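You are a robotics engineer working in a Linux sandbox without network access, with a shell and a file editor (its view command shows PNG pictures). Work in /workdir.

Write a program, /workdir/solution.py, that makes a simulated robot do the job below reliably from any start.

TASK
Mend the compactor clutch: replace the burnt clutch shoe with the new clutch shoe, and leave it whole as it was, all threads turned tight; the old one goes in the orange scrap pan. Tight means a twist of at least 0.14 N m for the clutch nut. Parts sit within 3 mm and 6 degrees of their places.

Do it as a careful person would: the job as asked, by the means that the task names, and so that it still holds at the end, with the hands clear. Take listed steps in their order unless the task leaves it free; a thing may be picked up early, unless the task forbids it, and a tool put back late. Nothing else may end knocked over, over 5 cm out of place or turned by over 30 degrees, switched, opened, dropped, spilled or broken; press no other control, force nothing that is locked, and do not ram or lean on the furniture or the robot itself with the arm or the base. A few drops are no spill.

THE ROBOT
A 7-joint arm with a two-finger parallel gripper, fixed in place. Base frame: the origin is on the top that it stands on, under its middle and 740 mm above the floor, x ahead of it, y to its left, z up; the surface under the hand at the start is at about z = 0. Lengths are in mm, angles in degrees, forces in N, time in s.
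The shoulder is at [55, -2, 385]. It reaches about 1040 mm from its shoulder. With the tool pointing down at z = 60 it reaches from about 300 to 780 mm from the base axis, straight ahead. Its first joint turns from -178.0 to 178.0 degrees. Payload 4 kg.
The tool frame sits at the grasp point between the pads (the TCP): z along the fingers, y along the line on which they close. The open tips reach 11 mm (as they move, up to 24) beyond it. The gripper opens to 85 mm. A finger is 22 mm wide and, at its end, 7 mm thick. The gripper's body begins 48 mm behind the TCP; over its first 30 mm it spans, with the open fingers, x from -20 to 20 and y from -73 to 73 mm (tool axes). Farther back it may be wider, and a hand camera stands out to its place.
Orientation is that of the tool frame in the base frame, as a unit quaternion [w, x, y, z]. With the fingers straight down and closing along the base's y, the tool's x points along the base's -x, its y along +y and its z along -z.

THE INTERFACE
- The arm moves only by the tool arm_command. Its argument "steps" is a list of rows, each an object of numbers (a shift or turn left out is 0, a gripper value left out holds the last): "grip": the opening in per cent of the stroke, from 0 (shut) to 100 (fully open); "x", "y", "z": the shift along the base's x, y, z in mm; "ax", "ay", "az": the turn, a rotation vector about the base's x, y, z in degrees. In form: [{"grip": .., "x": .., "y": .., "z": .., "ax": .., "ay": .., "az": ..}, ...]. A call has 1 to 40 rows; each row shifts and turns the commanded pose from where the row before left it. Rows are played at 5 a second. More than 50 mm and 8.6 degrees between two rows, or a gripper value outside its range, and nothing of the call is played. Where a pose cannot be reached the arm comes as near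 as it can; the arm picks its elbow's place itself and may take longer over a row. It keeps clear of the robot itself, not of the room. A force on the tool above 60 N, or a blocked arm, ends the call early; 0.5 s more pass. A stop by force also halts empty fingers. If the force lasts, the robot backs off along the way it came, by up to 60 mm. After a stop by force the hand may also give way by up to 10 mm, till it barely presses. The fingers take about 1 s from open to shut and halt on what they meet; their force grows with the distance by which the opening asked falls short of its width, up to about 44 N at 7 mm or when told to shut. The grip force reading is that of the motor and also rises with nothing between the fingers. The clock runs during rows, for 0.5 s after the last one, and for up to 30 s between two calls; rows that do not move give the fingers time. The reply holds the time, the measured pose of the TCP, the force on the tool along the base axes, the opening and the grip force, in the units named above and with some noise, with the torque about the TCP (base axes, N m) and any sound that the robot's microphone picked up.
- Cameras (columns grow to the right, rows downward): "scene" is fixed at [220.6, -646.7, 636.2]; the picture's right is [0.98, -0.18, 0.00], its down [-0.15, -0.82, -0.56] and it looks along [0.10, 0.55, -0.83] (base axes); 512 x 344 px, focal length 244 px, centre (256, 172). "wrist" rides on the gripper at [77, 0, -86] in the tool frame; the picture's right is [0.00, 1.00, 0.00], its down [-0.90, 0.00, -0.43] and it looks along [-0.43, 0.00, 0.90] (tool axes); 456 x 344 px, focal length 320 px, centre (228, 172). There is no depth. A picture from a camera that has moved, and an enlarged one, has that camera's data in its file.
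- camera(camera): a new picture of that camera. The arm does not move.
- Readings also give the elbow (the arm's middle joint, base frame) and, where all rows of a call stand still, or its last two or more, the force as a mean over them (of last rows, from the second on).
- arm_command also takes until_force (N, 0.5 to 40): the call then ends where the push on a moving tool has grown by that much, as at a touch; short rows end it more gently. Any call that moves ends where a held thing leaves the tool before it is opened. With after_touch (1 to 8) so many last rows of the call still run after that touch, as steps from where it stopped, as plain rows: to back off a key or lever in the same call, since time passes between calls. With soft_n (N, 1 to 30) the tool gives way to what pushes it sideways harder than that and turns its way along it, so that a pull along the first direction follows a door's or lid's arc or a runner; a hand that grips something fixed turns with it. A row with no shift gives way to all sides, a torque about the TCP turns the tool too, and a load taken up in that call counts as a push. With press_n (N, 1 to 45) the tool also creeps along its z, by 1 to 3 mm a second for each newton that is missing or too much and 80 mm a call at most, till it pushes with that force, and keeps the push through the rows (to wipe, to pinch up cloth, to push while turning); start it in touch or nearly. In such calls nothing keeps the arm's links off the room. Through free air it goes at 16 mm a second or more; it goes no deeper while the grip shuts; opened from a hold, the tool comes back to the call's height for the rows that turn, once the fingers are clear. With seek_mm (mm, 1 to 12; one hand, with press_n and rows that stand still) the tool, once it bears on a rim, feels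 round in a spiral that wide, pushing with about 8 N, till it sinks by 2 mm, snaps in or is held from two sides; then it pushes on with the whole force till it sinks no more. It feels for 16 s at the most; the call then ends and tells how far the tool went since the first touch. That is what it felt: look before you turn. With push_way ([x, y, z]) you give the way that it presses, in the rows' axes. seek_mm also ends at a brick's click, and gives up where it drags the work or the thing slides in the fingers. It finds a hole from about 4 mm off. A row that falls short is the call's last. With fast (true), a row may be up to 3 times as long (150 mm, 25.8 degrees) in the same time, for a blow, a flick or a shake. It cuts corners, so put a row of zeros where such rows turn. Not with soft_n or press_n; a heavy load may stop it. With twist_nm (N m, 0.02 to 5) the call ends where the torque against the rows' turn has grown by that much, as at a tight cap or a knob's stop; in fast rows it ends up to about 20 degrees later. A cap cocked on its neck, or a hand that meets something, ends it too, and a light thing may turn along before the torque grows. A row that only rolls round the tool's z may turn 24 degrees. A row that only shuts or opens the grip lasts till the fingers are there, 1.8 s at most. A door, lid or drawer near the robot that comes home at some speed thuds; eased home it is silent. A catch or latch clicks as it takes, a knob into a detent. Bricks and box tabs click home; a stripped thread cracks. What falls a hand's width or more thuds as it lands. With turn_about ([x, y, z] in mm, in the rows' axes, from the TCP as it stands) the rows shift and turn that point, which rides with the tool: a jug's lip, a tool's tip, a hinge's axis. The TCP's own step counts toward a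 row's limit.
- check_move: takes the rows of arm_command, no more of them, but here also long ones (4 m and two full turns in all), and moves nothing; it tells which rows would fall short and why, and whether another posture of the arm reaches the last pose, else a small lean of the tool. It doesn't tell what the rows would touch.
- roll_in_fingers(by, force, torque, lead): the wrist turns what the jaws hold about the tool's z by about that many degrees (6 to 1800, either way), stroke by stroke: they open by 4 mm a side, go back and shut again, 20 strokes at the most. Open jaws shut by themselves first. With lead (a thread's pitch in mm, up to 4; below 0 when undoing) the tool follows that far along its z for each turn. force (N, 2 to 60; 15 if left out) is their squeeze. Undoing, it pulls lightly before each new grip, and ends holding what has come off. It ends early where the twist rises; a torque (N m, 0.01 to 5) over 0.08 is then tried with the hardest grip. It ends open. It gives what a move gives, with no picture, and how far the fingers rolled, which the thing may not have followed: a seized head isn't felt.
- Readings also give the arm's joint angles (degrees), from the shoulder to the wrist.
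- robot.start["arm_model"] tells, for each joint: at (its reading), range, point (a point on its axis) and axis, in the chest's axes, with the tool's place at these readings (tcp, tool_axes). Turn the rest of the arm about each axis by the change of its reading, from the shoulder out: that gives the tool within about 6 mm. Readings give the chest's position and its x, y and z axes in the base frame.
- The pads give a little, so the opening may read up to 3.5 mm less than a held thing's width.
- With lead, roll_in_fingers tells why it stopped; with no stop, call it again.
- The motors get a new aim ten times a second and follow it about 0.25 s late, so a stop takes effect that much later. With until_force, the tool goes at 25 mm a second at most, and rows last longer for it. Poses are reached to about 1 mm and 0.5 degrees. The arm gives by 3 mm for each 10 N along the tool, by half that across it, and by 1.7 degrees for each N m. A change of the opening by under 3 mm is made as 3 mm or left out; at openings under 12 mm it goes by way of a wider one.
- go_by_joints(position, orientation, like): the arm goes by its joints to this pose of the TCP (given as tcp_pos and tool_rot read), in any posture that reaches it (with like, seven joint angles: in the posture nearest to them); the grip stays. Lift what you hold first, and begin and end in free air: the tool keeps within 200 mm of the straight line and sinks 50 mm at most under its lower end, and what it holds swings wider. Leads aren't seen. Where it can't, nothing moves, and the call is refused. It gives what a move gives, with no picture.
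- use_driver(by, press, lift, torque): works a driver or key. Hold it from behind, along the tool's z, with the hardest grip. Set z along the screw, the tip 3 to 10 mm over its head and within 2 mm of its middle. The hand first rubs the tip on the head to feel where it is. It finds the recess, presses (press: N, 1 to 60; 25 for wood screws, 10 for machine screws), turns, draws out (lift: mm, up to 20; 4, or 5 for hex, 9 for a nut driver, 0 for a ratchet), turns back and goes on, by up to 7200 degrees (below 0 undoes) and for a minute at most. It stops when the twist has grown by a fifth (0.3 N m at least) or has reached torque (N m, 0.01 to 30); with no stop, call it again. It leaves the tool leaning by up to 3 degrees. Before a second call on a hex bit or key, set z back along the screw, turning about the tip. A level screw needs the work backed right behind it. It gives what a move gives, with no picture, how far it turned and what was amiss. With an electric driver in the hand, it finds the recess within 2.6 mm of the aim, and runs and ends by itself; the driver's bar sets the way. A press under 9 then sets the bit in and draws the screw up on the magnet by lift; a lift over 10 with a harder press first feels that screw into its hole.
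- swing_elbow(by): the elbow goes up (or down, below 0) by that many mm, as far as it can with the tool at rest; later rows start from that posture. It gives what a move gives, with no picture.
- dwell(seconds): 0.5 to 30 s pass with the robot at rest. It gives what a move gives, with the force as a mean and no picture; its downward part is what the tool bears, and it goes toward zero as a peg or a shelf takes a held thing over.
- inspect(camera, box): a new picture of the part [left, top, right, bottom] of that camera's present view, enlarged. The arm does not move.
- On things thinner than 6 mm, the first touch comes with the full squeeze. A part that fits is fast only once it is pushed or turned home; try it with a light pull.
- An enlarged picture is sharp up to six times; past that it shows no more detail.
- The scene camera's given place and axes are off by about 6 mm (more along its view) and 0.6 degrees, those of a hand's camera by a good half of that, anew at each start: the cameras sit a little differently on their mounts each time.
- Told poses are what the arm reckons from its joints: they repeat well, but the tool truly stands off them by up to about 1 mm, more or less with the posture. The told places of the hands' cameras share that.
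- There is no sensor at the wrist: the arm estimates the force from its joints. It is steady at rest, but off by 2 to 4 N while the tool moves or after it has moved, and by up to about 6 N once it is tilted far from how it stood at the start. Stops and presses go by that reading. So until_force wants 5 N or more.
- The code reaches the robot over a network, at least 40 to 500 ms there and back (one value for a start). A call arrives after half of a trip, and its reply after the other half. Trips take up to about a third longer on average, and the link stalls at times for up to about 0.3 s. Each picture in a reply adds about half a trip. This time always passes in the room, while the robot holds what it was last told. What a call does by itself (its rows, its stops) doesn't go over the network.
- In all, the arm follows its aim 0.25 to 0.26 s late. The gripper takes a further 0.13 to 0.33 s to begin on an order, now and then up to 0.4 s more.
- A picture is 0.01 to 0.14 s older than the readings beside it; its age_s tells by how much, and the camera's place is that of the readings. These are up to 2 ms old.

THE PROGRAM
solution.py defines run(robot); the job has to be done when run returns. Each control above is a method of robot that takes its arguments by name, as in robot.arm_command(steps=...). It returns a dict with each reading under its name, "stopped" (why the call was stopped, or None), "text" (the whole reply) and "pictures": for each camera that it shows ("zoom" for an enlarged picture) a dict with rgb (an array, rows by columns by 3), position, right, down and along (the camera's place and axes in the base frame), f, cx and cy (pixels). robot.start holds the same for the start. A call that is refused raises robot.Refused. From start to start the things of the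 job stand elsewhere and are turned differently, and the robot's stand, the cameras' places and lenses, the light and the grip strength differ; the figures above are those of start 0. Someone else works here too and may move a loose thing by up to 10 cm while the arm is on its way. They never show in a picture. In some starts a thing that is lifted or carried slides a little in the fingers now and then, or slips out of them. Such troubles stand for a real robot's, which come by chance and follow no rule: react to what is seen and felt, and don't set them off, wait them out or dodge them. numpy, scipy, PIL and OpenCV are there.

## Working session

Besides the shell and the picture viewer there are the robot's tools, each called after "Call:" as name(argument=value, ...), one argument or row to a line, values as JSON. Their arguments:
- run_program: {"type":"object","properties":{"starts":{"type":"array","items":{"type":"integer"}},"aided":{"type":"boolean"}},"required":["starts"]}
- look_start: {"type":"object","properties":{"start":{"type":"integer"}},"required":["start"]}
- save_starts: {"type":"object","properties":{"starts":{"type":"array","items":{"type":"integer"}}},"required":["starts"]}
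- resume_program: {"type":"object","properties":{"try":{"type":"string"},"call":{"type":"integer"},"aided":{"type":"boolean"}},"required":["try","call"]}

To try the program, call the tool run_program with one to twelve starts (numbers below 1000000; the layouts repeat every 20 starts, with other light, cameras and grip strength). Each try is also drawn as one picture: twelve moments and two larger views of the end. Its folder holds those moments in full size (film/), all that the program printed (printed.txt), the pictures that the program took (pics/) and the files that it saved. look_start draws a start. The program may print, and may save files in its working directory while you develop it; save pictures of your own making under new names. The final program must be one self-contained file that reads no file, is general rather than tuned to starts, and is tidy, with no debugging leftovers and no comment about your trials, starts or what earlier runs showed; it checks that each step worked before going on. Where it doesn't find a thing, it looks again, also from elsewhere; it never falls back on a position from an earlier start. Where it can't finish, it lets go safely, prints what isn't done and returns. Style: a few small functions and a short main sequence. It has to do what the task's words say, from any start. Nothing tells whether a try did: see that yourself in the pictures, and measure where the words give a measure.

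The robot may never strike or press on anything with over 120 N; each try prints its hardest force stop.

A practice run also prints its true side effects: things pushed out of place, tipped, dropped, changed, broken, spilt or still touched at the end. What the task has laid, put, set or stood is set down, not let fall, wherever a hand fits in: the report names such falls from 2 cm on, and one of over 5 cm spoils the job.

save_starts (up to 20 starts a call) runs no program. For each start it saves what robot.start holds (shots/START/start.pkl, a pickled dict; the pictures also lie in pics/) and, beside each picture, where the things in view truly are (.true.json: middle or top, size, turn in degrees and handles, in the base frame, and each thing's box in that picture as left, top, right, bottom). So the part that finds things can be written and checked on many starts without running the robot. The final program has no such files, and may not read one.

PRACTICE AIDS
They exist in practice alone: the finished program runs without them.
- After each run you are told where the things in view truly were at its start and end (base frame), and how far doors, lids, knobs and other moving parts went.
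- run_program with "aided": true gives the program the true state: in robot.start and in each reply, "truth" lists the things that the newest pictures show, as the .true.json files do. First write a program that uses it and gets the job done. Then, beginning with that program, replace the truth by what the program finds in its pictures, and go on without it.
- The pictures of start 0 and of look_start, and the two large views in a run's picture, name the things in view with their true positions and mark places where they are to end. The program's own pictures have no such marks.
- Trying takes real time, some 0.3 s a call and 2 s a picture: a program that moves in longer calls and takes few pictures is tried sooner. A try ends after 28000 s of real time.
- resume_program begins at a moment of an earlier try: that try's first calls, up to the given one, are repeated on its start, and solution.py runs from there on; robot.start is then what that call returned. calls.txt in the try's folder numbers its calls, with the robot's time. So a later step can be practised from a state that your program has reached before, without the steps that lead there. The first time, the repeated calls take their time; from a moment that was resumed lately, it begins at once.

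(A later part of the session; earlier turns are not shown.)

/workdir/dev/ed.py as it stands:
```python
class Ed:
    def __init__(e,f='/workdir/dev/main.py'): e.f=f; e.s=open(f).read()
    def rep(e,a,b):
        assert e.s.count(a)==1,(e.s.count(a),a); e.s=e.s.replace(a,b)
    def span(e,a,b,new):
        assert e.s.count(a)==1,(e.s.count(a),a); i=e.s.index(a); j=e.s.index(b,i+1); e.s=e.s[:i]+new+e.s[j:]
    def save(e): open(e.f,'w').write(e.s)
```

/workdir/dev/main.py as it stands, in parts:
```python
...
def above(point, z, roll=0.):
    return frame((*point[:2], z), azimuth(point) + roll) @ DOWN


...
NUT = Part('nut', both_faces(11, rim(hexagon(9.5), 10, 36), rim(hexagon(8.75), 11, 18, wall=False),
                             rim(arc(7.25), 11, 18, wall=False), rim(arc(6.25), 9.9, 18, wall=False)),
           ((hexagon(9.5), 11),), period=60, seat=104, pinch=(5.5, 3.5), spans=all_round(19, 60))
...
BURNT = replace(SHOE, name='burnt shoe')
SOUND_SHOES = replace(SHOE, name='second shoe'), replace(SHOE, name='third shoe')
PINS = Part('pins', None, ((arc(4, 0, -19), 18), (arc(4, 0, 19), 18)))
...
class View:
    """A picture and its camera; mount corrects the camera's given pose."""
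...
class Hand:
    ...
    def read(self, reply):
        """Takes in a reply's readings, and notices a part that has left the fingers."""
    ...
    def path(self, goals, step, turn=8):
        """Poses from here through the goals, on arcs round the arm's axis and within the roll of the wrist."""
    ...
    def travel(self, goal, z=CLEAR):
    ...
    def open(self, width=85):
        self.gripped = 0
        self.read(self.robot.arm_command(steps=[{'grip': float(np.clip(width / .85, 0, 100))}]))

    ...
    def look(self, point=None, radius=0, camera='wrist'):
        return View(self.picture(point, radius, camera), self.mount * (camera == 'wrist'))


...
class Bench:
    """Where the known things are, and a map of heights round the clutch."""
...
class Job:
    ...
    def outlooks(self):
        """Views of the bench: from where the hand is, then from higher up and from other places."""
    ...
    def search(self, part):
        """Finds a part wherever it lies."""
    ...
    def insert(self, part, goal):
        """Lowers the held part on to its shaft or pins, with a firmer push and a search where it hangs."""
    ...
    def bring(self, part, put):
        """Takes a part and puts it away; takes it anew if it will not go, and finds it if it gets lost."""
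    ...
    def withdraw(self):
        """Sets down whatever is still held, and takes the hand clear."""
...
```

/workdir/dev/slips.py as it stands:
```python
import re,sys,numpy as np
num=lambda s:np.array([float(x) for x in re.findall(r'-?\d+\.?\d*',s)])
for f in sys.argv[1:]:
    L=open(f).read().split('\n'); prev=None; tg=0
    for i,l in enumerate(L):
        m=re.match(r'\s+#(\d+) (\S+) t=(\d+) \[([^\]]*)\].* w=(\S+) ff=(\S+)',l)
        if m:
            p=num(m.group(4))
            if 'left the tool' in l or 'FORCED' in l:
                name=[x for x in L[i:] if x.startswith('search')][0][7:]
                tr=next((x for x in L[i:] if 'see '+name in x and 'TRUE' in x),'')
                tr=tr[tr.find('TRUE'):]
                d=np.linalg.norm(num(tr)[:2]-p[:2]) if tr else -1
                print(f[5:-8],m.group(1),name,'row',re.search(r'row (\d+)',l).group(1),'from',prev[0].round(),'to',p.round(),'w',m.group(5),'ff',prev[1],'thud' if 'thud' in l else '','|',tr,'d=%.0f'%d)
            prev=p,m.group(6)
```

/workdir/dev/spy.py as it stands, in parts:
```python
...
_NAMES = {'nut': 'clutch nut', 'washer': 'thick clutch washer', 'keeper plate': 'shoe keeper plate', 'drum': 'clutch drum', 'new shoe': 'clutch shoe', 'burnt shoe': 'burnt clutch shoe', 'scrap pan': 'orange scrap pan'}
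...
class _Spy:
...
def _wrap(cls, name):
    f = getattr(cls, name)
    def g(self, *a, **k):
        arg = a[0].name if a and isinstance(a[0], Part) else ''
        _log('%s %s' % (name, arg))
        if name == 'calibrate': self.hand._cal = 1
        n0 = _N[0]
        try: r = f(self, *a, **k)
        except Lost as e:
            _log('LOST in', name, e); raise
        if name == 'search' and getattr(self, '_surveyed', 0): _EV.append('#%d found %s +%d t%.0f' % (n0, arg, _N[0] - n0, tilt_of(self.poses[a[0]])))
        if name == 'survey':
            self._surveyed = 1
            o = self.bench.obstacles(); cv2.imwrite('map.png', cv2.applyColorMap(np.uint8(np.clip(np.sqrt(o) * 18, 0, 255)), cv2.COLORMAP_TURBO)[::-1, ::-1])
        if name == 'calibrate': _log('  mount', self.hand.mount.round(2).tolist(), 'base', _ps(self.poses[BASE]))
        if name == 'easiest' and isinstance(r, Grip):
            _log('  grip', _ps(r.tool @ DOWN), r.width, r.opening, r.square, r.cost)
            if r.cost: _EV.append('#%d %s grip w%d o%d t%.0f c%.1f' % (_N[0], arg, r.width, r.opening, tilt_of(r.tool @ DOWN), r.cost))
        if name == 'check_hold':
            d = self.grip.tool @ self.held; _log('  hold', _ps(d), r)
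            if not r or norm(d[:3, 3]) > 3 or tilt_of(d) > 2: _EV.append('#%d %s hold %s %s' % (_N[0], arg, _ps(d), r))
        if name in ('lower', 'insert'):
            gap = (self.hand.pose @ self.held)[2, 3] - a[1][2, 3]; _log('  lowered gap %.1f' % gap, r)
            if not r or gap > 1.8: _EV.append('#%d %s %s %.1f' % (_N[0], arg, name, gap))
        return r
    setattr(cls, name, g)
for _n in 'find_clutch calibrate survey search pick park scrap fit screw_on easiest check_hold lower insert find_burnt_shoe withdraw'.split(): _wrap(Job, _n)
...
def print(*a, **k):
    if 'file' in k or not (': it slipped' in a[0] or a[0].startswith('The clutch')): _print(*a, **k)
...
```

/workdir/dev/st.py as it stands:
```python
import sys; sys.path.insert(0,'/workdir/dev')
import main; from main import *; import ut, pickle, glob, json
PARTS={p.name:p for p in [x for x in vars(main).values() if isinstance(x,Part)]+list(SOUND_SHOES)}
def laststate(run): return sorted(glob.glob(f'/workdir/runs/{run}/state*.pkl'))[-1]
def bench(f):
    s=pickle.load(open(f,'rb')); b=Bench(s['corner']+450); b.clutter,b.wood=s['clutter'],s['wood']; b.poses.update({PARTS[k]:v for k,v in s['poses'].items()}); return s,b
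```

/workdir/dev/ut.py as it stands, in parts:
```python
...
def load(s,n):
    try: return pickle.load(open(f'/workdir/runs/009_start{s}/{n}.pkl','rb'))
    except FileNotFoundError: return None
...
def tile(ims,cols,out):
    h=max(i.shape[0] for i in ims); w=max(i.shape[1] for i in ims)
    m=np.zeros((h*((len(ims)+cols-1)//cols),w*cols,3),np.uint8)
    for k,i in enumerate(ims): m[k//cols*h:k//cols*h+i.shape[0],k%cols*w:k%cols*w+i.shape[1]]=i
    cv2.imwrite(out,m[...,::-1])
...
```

```bash
cd /workdir && for f in runs/01[2-6]_*/log.txt; do python dev/slips.py $f 2>/dev/null; done | cut -c1-200
```

```text
012_start18 48 nut row 31 from [ 184. -381.  154.] to [ 264. -300.  158.] w 0.0 ff 34 thud | TRUE [262.0, -302.0, 5.0] foot 0.0 y56.0 t0 d=3
012_start18 239 nut row 14 from [ 264. -299.   28.] to [ 264. -299.  159.] w 0.0 ff 34 thud | TRUE [267.0, -296.0, 5.0] foot 0.0 y58.0 t0 d=4
012_start6 202 washer row 8 from [ 381. -583.   26.] to [ 381. -583.   97.] w 0.0 ff 40  | TRUE [380.0, -582.0, 4.0] foot 0.0 y143.0 t0 d=1
014_start11 205 washer row 4 from [367. 190. 156.] to [500. 189. 156.] w 0.0 ff 37  |  d=-1
014_start16 72 washer row 4 from [ 220. -416.  122.] to [ 221. -416.  156.] w 0.0 ff 36  | TRUE [219.0, -417.0, 100.0] foot 96.0 y131.0 t0 d=2
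014_start16 84 washer row 10 from [ 220. -415.  156.] to [ 306. -330.  156.] w 0.0 ff 35 thud | TRUE [306.0, -334.0, 4.0] foot 0.0 y-159.0 t0 d=5
014_start16 98 washer row 13 from [ 308. -332.   26.] to [ 307. -332.  156.] w 0.0 ff 35  | TRUE [306.0, -333.0, 4.0] foot 0.0 y-157.0 t0 d=2
014_start16 188 new shoe row 14 from [ 310. -206.   18.] to [ 309. -206.  155.] w 57.2 ff 34 thud | TRUE [526.0, 185.0, -731.0] foot -740.0 y-27.0 t0 d=447
014_start16 399 washer row 4 from [ 306. -329.   26.] to [ 306. -329.   58.] w 0.0 ff 35  | TRUE [302.0, -324.0, 4.0] foot 0.0 y-159.0 t0 d=6
014_start2 172 keeper plate row 1 from [ 409. -580.  160.] to [ 406. -572.  160.] w 0.0 ff 33 thud | TRUE [376.0, -599.0, 7.0] foot 0.0 y127.0 t0 d=41
014_start9 190 drum row 5 from [ 546. -298.   56.] to [ 546. -299.   99.] w 21.1 ff 36  | TRUE [545.0, -298.0, 25.0] foot 0.0 y154.0 t0 d=2
015_start10 84 drum row 6 from [499. 190. 100.] to [499. 189. 156.] w 34.3 ff 42  | TRUE [500.0, 190.0, 71.0] foot 45.0 y1.0 t0 d=1
015_start16 106 drum row 6 from [ 220. -416.  155.] to [ 380. -399.  155.] w 24.0 ff 34  | TRUE [333.0, -421.0, 31.0] foot 0.0 y-174.0 t5 d=52
015_start16 160 drum row 2 from [ 354. -389.   61.] to [ 412. -389.   61.] w 20.5 ff 34  | TRUE [348.0, -387.0, 31.0] foot -1.0 y-161.0 t5 d=64
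015_start16 176 drum row 6 from [ 351. -384.   62.] to [ 413. -389.   62.] w 29.2 ff 34  | TRUE [345.0, -384.0, 31.0] foot 0.0 y-156.0 t5 d=69
015_start17 149 keeper plate row 3 from [342. 235.  58.] to [340. 234.  76.] w 0.0 ff 28  | TRUE [290.0, 417.0, 69.0] foot 62.0 y45.0 t0 d=190
015_start18 85 drum row 6 from [ 182. -380.  156.] to [ 321. -379.  155.] w 34.4 ff 34  | TRUE [443.0, -329.0, 25.0] foot 0.0 y41.0 t180 d=132
015_start19 157 drum row 6 from [500.  91. 155.] to [440. -25. 156.] w 39.5 ff 31  | TRUE [491.0, -108.0, 25.0] foot 0.0 y-28.0 t180 d=97
015_start4 51 nut row 31 from [291. 418. 156.] to [358. 352. 156.] w 0.0 ff 28 thud | TRUE [360.0, 359.0, 5.0] foot 0.0 y-171.0 t0 d=7
015_start4 156 keeper plate row 7 from [289. 416.  93.] to [289. 417. 155.] w 0.0 ff 28  |  d=-1
015_start5 127 drum row 6 from [499. -11. 154.] to [ 421. -129.  156.] w 23.3 ff 44  | TRUE [493.0, -158.0, 26.0] foot -1.0 y-99.0 t179 d=78
015_start6 82 nut row 1 from [ 330. -451.  133.] to [ 331. -449.  133.] w 0.0 ff 0 thud | TRUE [380.0, -380.0, 5.0] foot 0.0 y-120.0 t180 d=85
015_start8 104 drum row 6 from [449. 240. 154.] to [436. 114. 156.] w 9.6 ff 23  | TRUE [474.0, 157.0, 57.0] foot -8.0 y28.0 t37 d=57
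016_start10 52 nut row 9 from [499.  74. 156.] to [498.  75. 112.] w 0.0 ff 43 thud | TRUE [499.0, 75.0, 5.0] foot 0.0 y76.0 t0 d=1
016_start10 139 burnt shoe row 7 from [464. 211. 147.] to [605. 220. 147.] w 14.7 ff 42  | TRUE [697.0, 226.0, 18.0] foot 4.0 y145.0 t90 d=93
016_start11 51 nut row 15 from [499. 191. 156.] to [503. 146. 156.] w 0.0 ff 10  | TRUE [294.0, -23.0, 10.0] foot -5.0 y63.0 t90 d=269
016_start2 241 nut row 6 from [ 406. -300.  155.] to [ 371. -341.  156.] w 0.0 ff 32 thud | TRUE [513.0, -264.0, 5.0] foot 0.0 y-176.0 t0 d=162
016_start4 122 burnt shoe row 5 from [251. 407.  60.] to [251. 407. 106.] w 46.4 ff 27  | TRUE [248.0, 406.0, 53.0] foot 44.0 y-165.0 t0 d=3
016_start4 156 new shoe row 5 from [555. 490.  94.] to [434. 464.  94.] w 23.2 ff 28  | TRUE [467.0, 486.0, 9.0] foot 0.0 y-41.0 t0 d=39
016_start4 193 keeper plate row 5 from [460. 372.  29.] to [460. 372.  75.] w 0.0 ff 28  | TRUE [459.0, 373.0, 7.0] foot 0.0 y28.0 t0 d=1
016_start4 253 washer row 4 from [195. 326. 155.] to [252. 385. 154.] w 0.0 ff 28 thud | TRUE [209.0, 348.0, 4.0] foot 0.0 y64.0 t0 d=57
016_start4 289 nut row 4 from [372. 335. 157.] to [350. 360. 156.] w 0.0 ff 28 thud | TRUE [363.0, 348.0, 5.0] foot 0.0 y132.0 t0 d=18
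```

```bash
cd /workdir && cat > dev/resume.py <<'EOF'


# ======== resume from a saved state (development)
import glob as _glob, re as _re
def _find_state(start):
    best = []
    for f in _glob.glob('/workdir/runs/*/state*.pkl'):
        n = int(f[-7:-4])
        m = _re.search(r'#%d \S+ t=(\d+) \[([^\]]*)\]' % n, open(f[:-12] + 'log.txt').read())
        if m: best.append((norm(np.array(m.group(2).split(','), float) - start['tcp_pos']) + abs(float(m.group(1)) - start['clock']) * .02, f))
    return min(best)
def _rebuild(robot):
    d, f = _find_state(robot.start); print('state', f[14:], '%.1f' % d)
    s = _pickle.load(open(f, 'rb'))
    parts = {p.name: p for p in [x for x in globals().values() if isinstance(x, Part)] + list(SOUND_SHOES)}
    robot.start['pictures'] = {}
    job = Job(robot); h = job.hand; h.mount, h.first_pose = s['mount'], s['first_pose']
    for k, (pose, focal, centre, size) in s['first'].items():
        v = View.__new__(View); v.pose, v.focal, v.centre, v.size = pose, focal, centre, size; h.first_views[k] = v
    job.bench = Bench(s['corner'] + 450); job.bench.clutter, job.bench.wood = s['clutter'], s['wood']; job.poses = job.bench.poses
    job.poses.update({parts[k]: v for k, v in s['poses'].items()}); job.seats = {parts[k]: v for k, v in s['seats'].items()}
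    job._surveyed = 1; _N[0] = _CALLS[0] = s['call']
    return job, parts[s['step'][0]], getattr(job, s['step'][1])
def _run(robot):
    job, part, put = _rebuild(robot)
    _EXPERIMENT(job, part, put, robot)
def _EXPERIMENT(job, part, put, robot):
    try:
        job.search(part); job.bring(part, put); print('DONE', part.name, put.__name__)
    except (Stuck, Lost) as e: print('FAILED', e)
    job.withdraw()
EOF
cat > dev/x_collect.py <<'EOF'
def _EXPERIMENT(job, part, put, robot):
    h = job.hand; h.travel(h.pose); h.open(); out = []
    def truth():
        for c in ('scene', 'wrist'):
            T = [t for t in robot.camera(camera=c).get('truth', []) if t['name'] == _NAMES[part.name] and 'centre' in t]
            if T: return T[0]
    t = truth()
    for v in job.outlooks():
        t = t or truth()
        out.append(('wide', h.pose, np.uint8(v.rgb), v.pose, v.focal, v.centre))
        if t:
            v = h.look(np.array(t['centre']), part.radius + 12); out.append(('zoom', h.pose, np.uint8(v.rgb), v.pose, v.focal, v.centre))
        if sum(o[0] == 'wide' for o in out) >= 9: break
    print(t)
    if t:
        for z, roll in ((170, -90), (170, 0), (170, 90), (120, 0), (120, 45)):
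            h.travel(above(t['centre'], z + max(t['centre'][2] - 15, 0), roll), 120)
            v = h.look(np.array(t['centre']), part.radius + 12); out.append(('near', h.pose, np.uint8(v.rgb), v.pose, v.focal, v.centre))
    _pickle.dump((_find_state(robot.start)[1], part.name, t, out), open('case.pkl', 'wb'))
EOF
cat > dev/rbuild.sh <<'EOF'
#!/bin/bash
cd /workdir
( cat dev/main.py dev/spy.py; echo "_PD = 0; _WHICH = ''"; cat dev/drop.py dev/resume.py $1 ) > solution.py
python -c "import solution"
EOF
chmod +x dev/rbuild.sh; dev/rbuild.sh dev/x_collect.py; head -3 runs/016_start11/calls.txt; sed -n 50,53p runs/016_start11/calls.txt | cut -c1-200
```

```text
1 0.2 s camera
2 0.7 s inspect
3 5.7 s arm_command
50 268.3 s arm_command
51 271.9 s arm_command
52 274.1 s arm_command
53 274.5 s camera
```

Call:
resume_program(
  try="016_start11",
  call=51,
  aided=true,
)

```text
start 11: the program ran to its end; ended at 272 s after 0 calls; force stops 0; side effects: none; picture: runs/017_start11/film.png
truly, at the start (base frame, mm): clutch shoe middle [605.0, 32.0, 9.0], turned 56.0 degrees; clutch drum middle [500.0, 190.0, 71.0], turned 0.0 degrees; thick clutch washer middle [500.0, 190.0, 100.0], turned 0.0 degrees; clutch nut middle [500.0, 190.0, 109.0], turned 0.0 degrees; orange scrap pan top [730.0, 210.0, 4.0], turned 0.0 degrees; clutch leaflet middle [537.0, 406.0, 133.0], turned -1.0 degrees
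truly, at the end (base frame, mm): clutch shoe middle [605.0, 32.0, 9.0], turned 56.0 degrees; clutch drum middle [500.0, 190.0, 71.0], turned 0.0 degrees; thick clutch washer middle [500.0, 190.0, 100.0], turned 0.0 degrees; orange scrap pan top [730.0, 210.0, 4.0], turned 0.0 degrees; clutch leaflet middle [537.0, 406.0, 133.0], turned -1.0 degrees; orange scrap pan middle [730.0, 210.0, 15.0], turned 0.0 degrees
state 016_start11/state051.pkl 0.2
Traceback (most recent call last):
  File "solution.py", line 1036, in run
    try: _run(_Spy(robot))
         ~~~~^^^^^^^^^^^^^
  File "solution.py", line 1102, in _run
    job, part, put = _rebuild(robot)
                     ~~~~~~~~^^^^^^^
  File "solution.py", line 1100, in _rebuild
    return job, parts[s['step'][0]], getattr(job, s['step'][1])
                                     ~~~~~~~^^^^^^^^^^^^^^^^^^^
AttributeError: 'Job' object has no attribute 'g'

 cpu 0
```

```bash
cd /workdir && python - <<'EOF'
import sys; sys.path.insert(0,'dev')
from ed import Ed
e=Ed('dev/spy.py'); e.rep("    setattr(cls, name, g)","    g.__name__ = name; setattr(cls, name, g)"); e.save()
e=Ed('dev/resume.py'); e.rep("    return job, parts[s['step'][0]], getattr(job, s['step'][1])",
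"""    part, put = parts[s['step'][0]], s['step'][1]
    if put == 'g': put = 'scrap' if part is BURNT else 'park' if PINS not in job.poses else 'screw_on' if part is NUT else 'fit'
    return job, part, getattr(job, put)"""); e.save()
EOF
dev/rbuild.sh dev/x_collect.py
```

```text
(no output)
```

Call:
resume_program(
  try="016_start11",
  call=51,
  aided=true,
)

```text
start 11: the program ran to its end; ended at 320 s after 30 calls; force stops 0; side effects: none; picture: runs/018_start11/film.png
truly, at the start (base frame, mm): clutch shoe middle [605.0, 32.0, 9.0], turned 56.0 degrees; clutch drum middle [500.0, 190.0, 71.0], turned 0.0 degrees; thick clutch washer middle [500.0, 190.0, 100.0], turned 0.0 degrees; clutch nut middle [500.0, 190.0, 109.0], turned 0.0 degrees; orange scrap pan top [730.0, 210.0, 4.0], turned 0.0 degrees; clutch leaflet middle [537.0, 406.0, 133.0], turned -1.0 degrees
truly, at the end (base frame, mm): clutch shoe middle [605.0, 32.0, 9.0], turned 56.0 degrees; clutch drum middle [500.0, 190.0, 71.0], turned 0.0 degrees; thick clutch washer middle [500.0, 190.0, 100.0], turned 0.0 degrees; clutch nut middle [518.0, 1.0, 5.0], turned 88.0 degrees; orange scrap pan top [730.0, 210.0, 4.0], turned 0.0 degrees; clutch leaflet middle [537.0, 406.0, 133.0], turned -1.0 degrees
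state 015_start11/state054.pkl 6.1
 cpu 0
```

Call:
resume_program(
  try="016_start10",
  call=139,
  aided=true,
)

```text
start 10: the program ran to its end; ended at 479 s after 31 calls; force stops 0; side effects: none; picture: runs/019_start10/film.png
truly, at the start (base frame, mm): clutch shoe middle [456.0, 283.0, 9.0], turned 67.0 degrees; clutch drum middle [500.0, 190.0, 71.0], turned 0.0 degrees; thick clutch washer middle [500.0, 190.0, 100.0], turned 0.0 degrees; clutch nut middle [500.0, 190.0, 109.0], turned 0.0 degrees; orange scrap pan top [730.0, 210.0, 4.0], turned 0.0 degrees; clutch leaflet middle [567.0, 429.0, 133.0], turned 1.0 degrees
truly, at the end (base frame, mm): clutch shoe middle [500.0, 147.0, 53.0], turned -90.0 degrees; clutch shoe middle [537.0, 212.0, 53.0], turned 30.0 degrees; clutch shoe middle [456.0, 283.0, 9.0], turned 67.0 degrees; shoe keeper plate middle [589.0, 38.0, 7.0], turned -38.0 degrees; clutch drum middle [402.0, 28.0, 25.0], turned -22.0 degrees; thick clutch washer middle [368.0, 190.0, 4.0], turned 22.0 degrees; clutch nut middle [500.0, 74.0, 5.0], turned 74.0 degrees; burnt clutch shoe middle [697.0, 226.0, 18.0], turned 145.0 degrees; orange scrap pan top [731.0, 211.0, 4.0], turned -1.0 degrees; clutch leaflet middle [567.0, 429.0, 133.0], turned 1.0 degrees
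state 016_start10/state139.pkl 0.4
 cpu 0
```

```bash
cd /workdir && head -3 runs/018_start11/log.txt runs/017_start11/log.txt | cut -c1-200; cat runs/018_start11/printed.txt | cut -c1-300; cat > dev/case.py <<'EOF'
import sys; sys.path.insert(0,'/workdir/dev')
from st import *
def load_case(run):
    f,name,t,out=pickle.load(open(f'/workdir/runs/{run}/case.pkl','rb')); s,b=bench(f); views=[]
    for kind,tool,rgb,pose,focal,centre in out:
        v=View.__new__(View); v.rgb=np.float32(rgb); v.pose,v.focal,v.centre,v.size,v.fields=pose,focal,centre,np.array(rgb.shape[1::-1]),{}
        v.kind,v.tool=kind,tool; views.append(v)
    return s,b,PARTS[name],t,views
if __name__=='__main__':
    ims=[]
    for run in sys.argv[1:]:
        s,b,part,t,views=load_case(run); print(run,part.name,t)
        z=[v for v in views if v.kind=='zoom']; n=[v for v in views if v.kind=='near']
        ims+=[cv2.resize(np.uint8(v.rgb),(228,172),interpolation=cv2.INTER_AREA) for v in ([views[0]]+z[:3]+n[:4]+[views[0]]*8)[:8]]
    ut.tile(ims,4 if len(ims)<=16 else 8,'/workdir/dev/a.png')
EOF
python dev/case.py 019_start10 018_start11
```

```text
==> runs/018_start11/log.txt <==
    #55 arm_ t=279 [499.2, 73.9, 156.2] roll=-85 lean=[0.  0.2] F=[-0.5, 2.1, 0.4] w=85.1 ff=0 q=[ 24  39  22 106 -22  39 -64]  ['heard: thud']
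    #59 arm_ t=282 [498.8, 74.2, 300.1] roll=-84 lean=[ 0.2 -0. ] F=[-1.9, 0.8, -0.3] w=85.1 ff=0 q=[ 29  26  29  97 -14  61 -71]  
    #60 arm_ t=284 [447.2, 0.6, 300.6] roll=-126 lean=[-0.1  0.3] F=[0.5, 1.5, 0.7] w=85.1 ff=0 q=[  32   20   43  108  -17   58 -108]  

==> runs/017_start11/log.txt <==
Traceback (most recent call last):
  File "solution.py", line 1036, in run
    try: _run(_Spy(robot))
state 015_start11/state054.pkl 6.1
 cpu 0Traceback (most recent call last):
  File "/workdir/dev/case.py", line 12, in <module>
    s,b,part,t,views=load_case(run); print(run,part.name,t)
                     ~~~~~~~~~^^^^^
  File "/workdir/dev/case.py", line 4, in load_case
    f,name,t,out=pickle.load(open(f'/workdir/runs/{run}/case.pkl','rb')); s,b=bench(f); views=[]
                             ~~~~^^^^^^^^^^^^^^^^^^^^^^^^^^^^^^^^^^^^^^
FileNotFoundError: [Errno 2] No such file or directory: '/workdir/runs/019_start10/case.pkl'
```

View /workdir/dev/a.png

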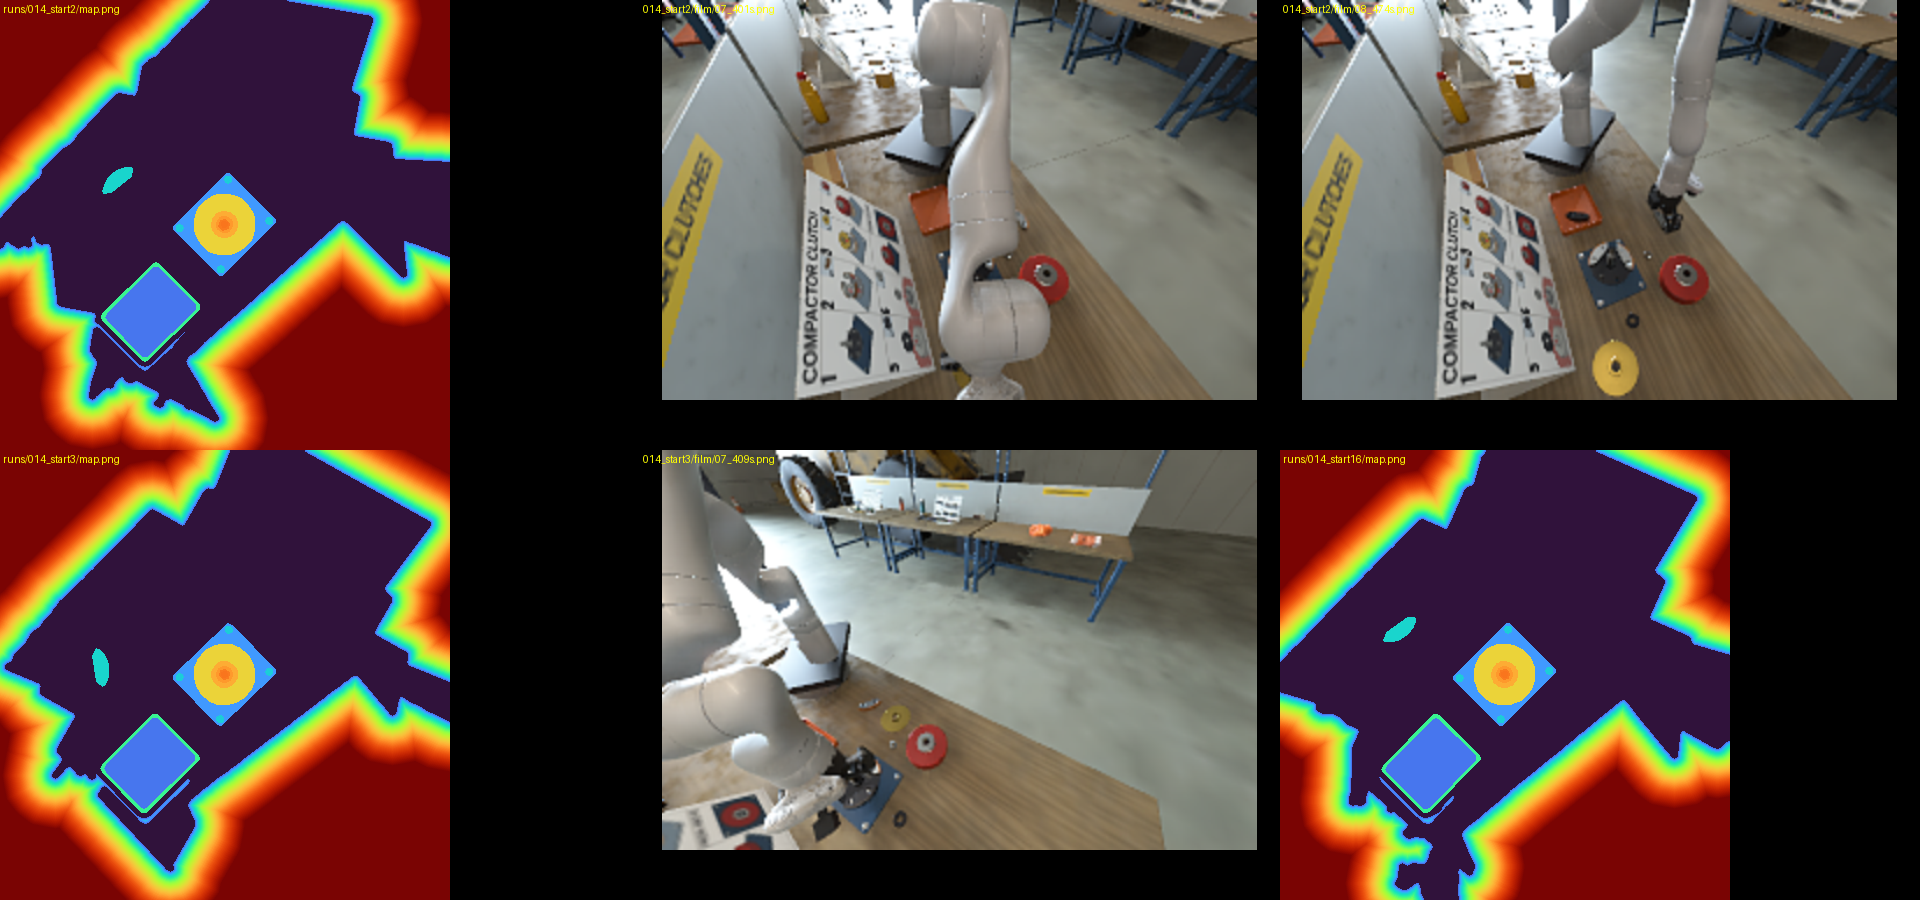

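```bash
cd /workdir && ls runs/019_start10 runs/018_start11; tail -5 runs/019_start10/log.txt | cut -c1-250; tail -22 solution.py | head -8; cat runs/018_start11/calls.txt | sed -n 48,58p
```

```text
runs/018_start11:
calls.txt
film
film.png
log.txt
pics
printed.txt
solution.py

runs/019_start10:
calls.txt
film
film.png
log.txt
pics
printed.txt
solution.py
  File "solution.py", line 1032, in print
    if 'file' in k or not (': it slipped' in a[0] or a[0].startswith('The clutch')): _print(*a, **k)
                                                     ^^^^^^^^^^^^^^^
AttributeError: 'dict' object has no attribute 'startswith'
EVENTS 
        job.search(part); job.bring(part, put); print('DONE', part.name, put.__name__)
    except (Stuck, Lost) as e: print('FAILED', e)
    job.withdraw()
def _EXPERIMENT(job, part, put, robot):
    h = job.hand; h.travel(h.pose); h.open(); out = []
    def truth():
        for c in ('scene', 'wrist'):
            T = [t for t in robot.camera(camera=c).get('truth', []) if t['name'] == _NAMES[part.name] and 'centre' in t]
48 266.7 s arm_command
49 267.1 s check_move
50 268.3 s arm_command
51 276.9 s arm_command
52 278.9 s arm_command
53 279.3 s camera
54 279.8 s camera
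55 280.2 s inspect
56 282.2 s arm_command
57 284.4 s arm_command
58 284.7 s camera
```

```bash
cd /workdir && sed -i "s/    print(t)/    print(str(t)[:200])/" dev/x_collect.py && dev/rbuild.sh dev/x_collect.py
```

```text
(no output)
```

Call:
resume_program(
  try="015_start0",
  call=56,
  aided=true,
)

```text
start 0: the program ran to its end; ended at 363 s after 42 calls; force stops 0; side effects: none; picture: runs/020_start0/film.png
truly, at the start (base frame, mm): clutch shoe middle [386.0, -422.0, 9.0], turned -71.0 degrees; clutch drum middle [219.0, -488.0, 71.0], turned 135.0 degrees; thick clutch washer middle [219.0, -488.0, 100.0], turned 135.0 degrees; clutch nut middle [219.0, -488.0, 109.0], turned 135.0 degrees; orange scrap pan top [294.0, -303.0, 4.0], turned 135.0 degrees; orange scrap pan middle [294.0, -303.0, 15.0], turned 135.0 degrees; clutch leaflet middle [62.0, -672.0, 133.0], turned 122.0 degrees
truly, at the end (base frame, mm): clutch shoe middle [386.0, -422.0, 9.0], turned -71.0 degrees; clutch drum middle [219.0, -488.0, 71.0], turned 135.0 degrees; thick clutch washer middle [219.0, -488.0, 100.0], turned 135.0 degrees; clutch nut middle [108.0, -380.0, 10.0], turned 89.0 degrees; orange scrap pan top [294.0, -303.0, 4.0], turned 135.0 degrees; orange scrap pan middle [294.0, -303.0, 15.0], turned 135.0 degrees; clutch leaflet middle [62.0, -672.0, 133.0], turned 122.0 degrees
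state 015_start0/state056.pkl 0.3
{'name': 'clutch nut', 'centre': [108.0, -380.0, 10.0], 'size': [19.0, 22.0, 11.0], 'yaw': 89.0, 'tilt': 90, 'foot_top_z': [0.0, 19.0]}
 cpu 0
```

Call:
resume_program(
  try="015_start11",
  call=54,
  aided=true,
)

```text
start 11: the program ran to its end; ended at 348 s after 42 calls; force stops 0; side effects: none; picture: runs/021_start11/film.png
truly, at the start (base frame, mm): clutch shoe middle [605.0, 32.0, 9.0], turned 56.0 degrees; clutch drum middle [500.0, 190.0, 71.0], turned 0.0 degrees; thick clutch washer middle [500.0, 190.0, 100.0], turned 0.0 degrees; clutch nut middle [500.0, 190.0, 109.0], turned 0.0 degrees; orange scrap pan top [730.0, 210.0, 4.0], turned 0.0 degrees; clutch leaflet middle [537.0, 406.0, 133.0], turned -1.0 degrees
truly, at the end (base frame, mm): clutch shoe middle [605.0, 32.0, 9.0], turned 56.0 degrees; clutch drum middle [500.0, 190.0, 71.0], turned 0.0 degrees; thick clutch washer middle [500.0, 190.0, 100.0], turned 0.0 degrees; clutch nut middle [510.0, 107.0, 10.0], turned 148.0 degrees; orange scrap pan top [730.0, 210.0, 4.0], turned 0.0 degrees; orange scrap pan middle [730.0, 210.0, 15.0], turned 0.0 degrees; clutch leaflet middle [537.0, 406.0, 133.0], turned -1.0 degrees
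state 015_start11/state054.pkl 0.3
{'name': 'clutch nut', 'centre': [510.0, 107.0, 10.0], 'size': [19.0, 22.0, 11.0], 'yaw': 148.0, 'tilt': 90, 'foot_top_z': [-5.0, 24.0]}
 cpu 0
```

Call:
resume_program(
  try="016_start10",
  call=139,
  aided=true,
)

```text
start 10: the program ran to its end; ended at 504 s after 43 calls; force stops 0; side effects: none; picture: runs/022_start10/film.png
truly, at the start (base frame, mm): clutch shoe middle [456.0, 283.0, 9.0], turned 67.0 degrees; clutch drum middle [500.0, 190.0, 71.0], turned 0.0 degrees; thick clutch washer middle [500.0, 190.0, 100.0], turned 0.0 degrees; clutch nut middle [500.0, 190.0, 109.0], turned 0.0 degrees; orange scrap pan top [730.0, 210.0, 4.0], turned 0.0 degrees; clutch leaflet middle [567.0, 429.0, 133.0], turned 1.0 degrees
truly, at the end (base frame, mm): clutch shoe middle [500.0, 147.0, 53.0], turned -90.0 degrees; clutch shoe middle [537.0, 212.0, 53.0], turned 30.0 degrees; clutch shoe middle [456.0, 283.0, 9.0], turned 67.0 degrees; shoe keeper plate middle [589.0, 38.0, 7.0], turned -38.0 degrees; clutch drum middle [402.0, 28.0, 25.0], turned -22.0 degrees; thick clutch washer middle [368.0, 190.0, 4.0], turned 22.0 degrees; burnt clutch shoe middle [697.0, 226.0, 18.0], turned 145.0 degrees; orange scrap pan top [731.0, 211.0, 4.0], turned -1.0 degrees; orange scrap pan middle [731.0, 211.0, 15.0], turned -1.0 degrees; clutch leaflet middle [567.0, 429.0, 133.0], turned 1.0 degrees
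state 016_start10/state139.pkl 0.4
{'name': 'burnt clutch shoe', 'centre': [697.0, 226.0, 18.0], 'size': [28.0, 76.0, 18.0], 'yaw': 145.0, 'tilt': 90, 'foot_top_z': [4.0, 32.0]}
#171 out of reach, approached as far as the a cpu 0
```

Call:
resume_program(
  try="015_start8",
  call=104,
  aided=true,
)

```text
start 8: the program ran to its end; ended at 456 s after 42 calls; force stops 0; side effects: none; picture: runs/023_start8/film.png
truly, at the start (base frame, mm): clutch shoe middle [618.0, 81.0, 9.0], turned 95.0 degrees; clutch drum middle [450.0, 240.0, 71.0], turned 0.0 degrees; thick clutch washer middle [450.0, 240.0, 100.0], turned 0.0 degrees; orange scrap pan top [680.0, 260.0, 4.0], turned 0.0 degrees
truly, at the end (base frame, mm): clutch shoe middle [450.0, 198.0, 53.0], turned -90.0 degrees; clutch shoe middle [487.0, 262.0, 53.0], turned 30.0 degrees; clutch shoe middle [618.0, 81.0, 9.0], turned 95.0 degrees; shoe keeper plate middle [450.0, 241.0, 69.0], turned 1.0 degrees; clutch drum middle [474.0, 157.0, 57.0], turned 28.0 degrees; thick clutch washer middle [318.0, 240.0, 4.0], turned -177.0 degrees; burnt clutch shoe middle [413.0, 262.0, 53.0], turned 150.0 degrees; orange scrap pan top [680.0, 260.0, 4.0], turned 0.0 degrees; orange scrap pan middle [680.0, 260.0, 15.0], turned 0.0 degrees; clutch leaflet middle [532.0, 471.0, 133.0], turned -5.0 degrees
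state 015_start8/state104.pkl 0.3
{'name': 'clutch drum', 'centre': [474.0, 157.0, 57.0], 'size': [122.0, 122.0, 51.0], 'yaw': 28.0, 'tilt': 37, 'foot_top_z': [-8.0, 121.0]}
 cpu 0
```

Call:
resume_program(
  try="015_start4",
  call=211,
  aided=true,
)

```text
start 4: the program ran to its end; ended at 582 s after 43 calls; force stops 0; side effects: clutch shoe burnt was dropped, not set down; picture: runs/024_start4/film.png
truly, at the start (base frame, mm): clutch shoe middle [558.0, 488.0, 9.0], turned -45.0 degrees; clutch drum middle [290.0, 417.0, 71.0], turned 45.0 degrees; thick clutch washer middle [290.0, 417.0, 100.0], turned 45.0 degrees; clutch nut middle [290.0, 417.0, 109.0], turned 45.0 degrees; orange scrap pan top [438.0, 594.0, 4.0], turned 45.0 degrees; clutch leaflet middle [70.0, 570.0, 133.0], turned 48.0 degrees; bearings box middle [-293.0, 293.0, 50.0], turned 55.0 degrees
truly, at the end (base frame, mm): clutch shoe middle [301.0, 458.0, 53.0], turned 75.0 degrees; clutch shoe middle [558.0, 488.0, 9.0], turned -45.0 degrees; shoe keeper plate middle [460.0, 372.0, 7.0], turned 134.0 degrees; clutch drum middle [341.0, 234.0, 25.0], turned 66.0 degrees; burnt clutch shoe middle [414.0, 602.0, 18.0], turned 130.0 degrees; orange scrap pan top [437.0, 596.0, 4.0], turned 44.0 degrees; orange scrap pan middle [437.0, 596.0, 15.0], turned 44.0 degrees; clutch leaflet middle [70.0, 570.0, 133.0], turned 48.0 degrees; drive belt box middle [414.0, 1001.0, 35.0], turned 49.0 degrees
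state 015_start4/state211.pkl 0.1
{'name': 'burnt clutch shoe', 'centre': [414.0, 602.0, 18.0], 'size': [28.0, 76.0, 18.0], 'yaw': 130.0, 'tilt': 90, 'foot_top_z': [1.0, 35.0]}
#243 out of reach, approached as far as the a cpu 0
```

Call:
resume_program(
  try="015_start10",
  call=99,
  aided=true,
)

```text
start 10: the program ran to its end; ended at 427 s after 42 calls; force stops 0; side effects: none; picture: runs/025_start10/film.png
truly, at the start (base frame, mm): clutch shoe middle [456.0, 283.0, 9.0], turned 67.0 degrees; clutch drum middle [500.0, 190.0, 71.0], turned 0.0 degrees; thick clutch washer middle [500.0, 190.0, 100.0], turned 0.0 degrees; clutch nut middle [500.0, 190.0, 109.0], turned 0.0 degrees; orange scrap pan top [730.0, 210.0, 4.0], turned 0.0 degrees; clutch leaflet middle [567.0, 429.0, 133.0], turned 1.0 degrees
truly, at the end (base frame, mm): clutch shoe middle [537.0, 212.0, 53.0], turned 30.0 degrees; clutch shoe middle [456.0, 283.0, 9.0], turned 67.0 degrees; shoe keeper plate middle [500.0, 190.0, 69.0], turned 0.0 degrees; clutch drum middle [486.0, 157.0, 75.0], turned -10.0 degrees; thick clutch washer middle [369.0, 191.0, 4.0], turned 22.0 degrees; clutch nut middle [501.0, 75.0, 5.0], turned 75.0 degrees; burnt clutch shoe middle [463.0, 212.0, 53.0], turned 150.0 degrees; orange scrap pan top [730.0, 210.0, 4.0], turned 0.0 degrees; clutch leaflet middle [567.0, 429.0, 133.0], turned 1.0 degrees; orange scrap pan middle [730.0, 210.0, 15.0], turned 0.0 degrees
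state 015_start10/state099.pkl 0.1
{'name': 'clutch drum', 'centre': [486.0, 157.0, 75.0], 'size': [122.0, 122.0, 51.0], 'yaw': -10.0, 'tilt': 47, 'foot_top_z': [1.0, 148.0]}
 cpu 0
```

Call:
resume_program(
  try="015_start6",
  call=129,
  aided=true,
)

```text
start 6: the program ran to its end; ended at 429 s after 44 calls; force stops 0; side effects: none; picture: runs/026_start6/film.png
truly, at the start (base frame, mm): clutch shoe middle [265.0, -300.0, 9.0], turned -86.0 degrees; clutch drum middle [290.0, -488.0, 71.0], turned 135.0 degrees; thick clutch washer middle [290.0, -488.0, 100.0], turned 135.0 degrees; clutch nut middle [290.0, -488.0, 109.0], turned 135.0 degrees; orange scrap pan top [113.0, -339.0, 4.0], turned 135.0 degrees
truly, at the end (base frame, mm): clutch shoe middle [265.0, -300.0, 9.0], turned -86.0 degrees; clutch drum middle [290.0, -488.0, 71.0], turned 135.0 degrees; thick clutch washer middle [320.0, -537.0, 26.0], turned -147.0 degrees; clutch nut middle [373.0, -408.0, 5.0], turned -60.0 degrees; clutch leaflet middle [64.0, -566.0, 133.0], turned 133.0 degrees; orange scrap pan middle [113.0, -339.0, 15.0], turned 135.0 degrees
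state 015_start6/state129.pkl 0.4
{'name': 'thick clutch washer', 'centre': [320.0, -537.0, 26.0], 'size': [32.0, 32.0, 8.0], 'yaw': -147.0, 'tilt': 90, 'foot_top_z': [3.0, 49.0]}
#138 out of reach, approached as far as the a; #139 out of reach, approached as far as the a; #142 out of reach, approached as far as the a; #143 out of reach, approached as far as the a cpu 0
```

Call:
resume_program(
  try="015_start18",
  call=85,
  aided=true,
)

```text
start 18: the program ran to its end; ended at 376 s after 42 calls; force stops 0; side effects: none; picture: runs/027_start18/film.png
truly, at the start (base frame, mm): clutch shoe middle [194.0, -239.0, 9.0], turned -79.0 degrees; clutch drum middle [184.0, -382.0, 71.0], turned 135.0 degrees; thick clutch washer middle [184.0, -382.0, 100.0], turned 135.0 degrees; clutch nut middle [184.0, -382.0, 109.0], turned 135.0 degrees; orange scrap pan top [7.0, -233.0, 4.0], turned 135.0 degrees; clutch leaflet middle [65.0, -567.0, 133.0], turned 131.0 degrees; orange scrap pan middle [7.0, -233.0, 15.0], turned 135.0 degrees
truly, at the end (base frame, mm): clutch shoe middle [214.0, -351.0, 53.0], turned 45.0 degrees; clutch shoe middle [142.0, -371.0, 53.0], turned 165.0 degrees; clutch shoe middle [194.0, -239.0, 9.0], turned -79.0 degrees; shoe keeper plate middle [184.0, -382.0, 69.0], turned 135.0 degrees; clutch drum middle [443.0, -329.0, 25.0], turned 41.0 degrees; thick clutch washer middle [276.0, -476.0, 4.0], turned 147.0 degrees; clutch nut middle [267.0, -299.0, 5.0], turned 60.0 degrees; burnt clutch shoe middle [195.0, -423.0, 53.0], turned -75.0 degrees; orange scrap pan top [7.0, -233.0, 4.0], turned 135.0 degrees; clutch leaflet middle [65.0, -567.0, 133.0], turned 131.0 degrees
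state 015_start18/state085.pkl 0.4
{'name': 'clutch drum', 'centre': [443.0, -329.0, 25.0], 'size': [122.0, 122.0, 51.0], 'yaw': 41.0, 'tilt': 180, 'foot_top_z': [0.0, 51.0]}
 cpu 0
```

```bash
cd /workdir && ls runs | tail -12 && python dev/case.py 020_start0 021_start11 022_start10 023_start8 024_start4 025_start10 026_start6 027_start18 | cut -c1-200
```

```text
016_start9
017_start11
018_start11
019_start10
020_start0
021_start11
022_start10
023_start8
024_start4
025_start10
026_start6
027_start18
020_start0 nut {'name': 'clutch nut', 'centre': [108.0, -380.0, 10.0], 'size': [19.0, 22.0, 11.0], 'yaw': 89.0, 'tilt': 90, 'foot_top_z': [0.0, 19.0]}
021_start11 nut {'name': 'clutch nut', 'centre': [510.0, 107.0, 10.0], 'size': [19.0, 22.0, 11.0], 'yaw': 148.0, 'tilt': 90, 'foot_top_z': [-5.0, 24.0]}
022_start10 burnt shoe {'name': 'burnt clutch shoe', 'centre': [697.0, 226.0, 18.0], 'size': [28.0, 76.0, 18.0], 'yaw': 145.0, 'tilt': 90, 'foot_top_z': [4.0, 32.0]}
023_start8 drum {'name': 'clutch drum', 'centre': [474.0, 157.0, 57.0], 'size': [122.0, 122.0, 51.0], 'yaw': 28.0, 'tilt': 37, 'foot_top_z': [-8.0, 121.0]}
024_start4 burnt shoe {'name': 'burnt clutch shoe', 'centre': [414.0, 602.0, 18.0], 'size': [28.0, 76.0, 18.0], 'yaw': 130.0, 'tilt': 90, 'foot_top_z': [1.0, 35.0]}
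025_start10 drum {'name': 'clutch drum', 'centre': [486.0, 157.0, 75.0], 'size': [122.0, 122.0, 51.0], 'yaw': -10.0, 'tilt': 47, 'foot_top_z': [1.0, 148.0]}
026_start6 washer {'name': 'thick clutch washer', 'centre': [320.0, -537.0, 26.0], 'size': [32.0, 32.0, 8.0], 'yaw': -147.0, 'tilt': 90, 'foot_top_z': [3.0, 49.0]}
027_start18 drum {'name': 'clutch drum', 'centre': [443.0, -329.0, 25.0], 'size': [122.0, 122.0, 51.0], 'yaw': 41.0, 'tilt': 180, 'foot_top_z': [0.0, 51.0]}
```

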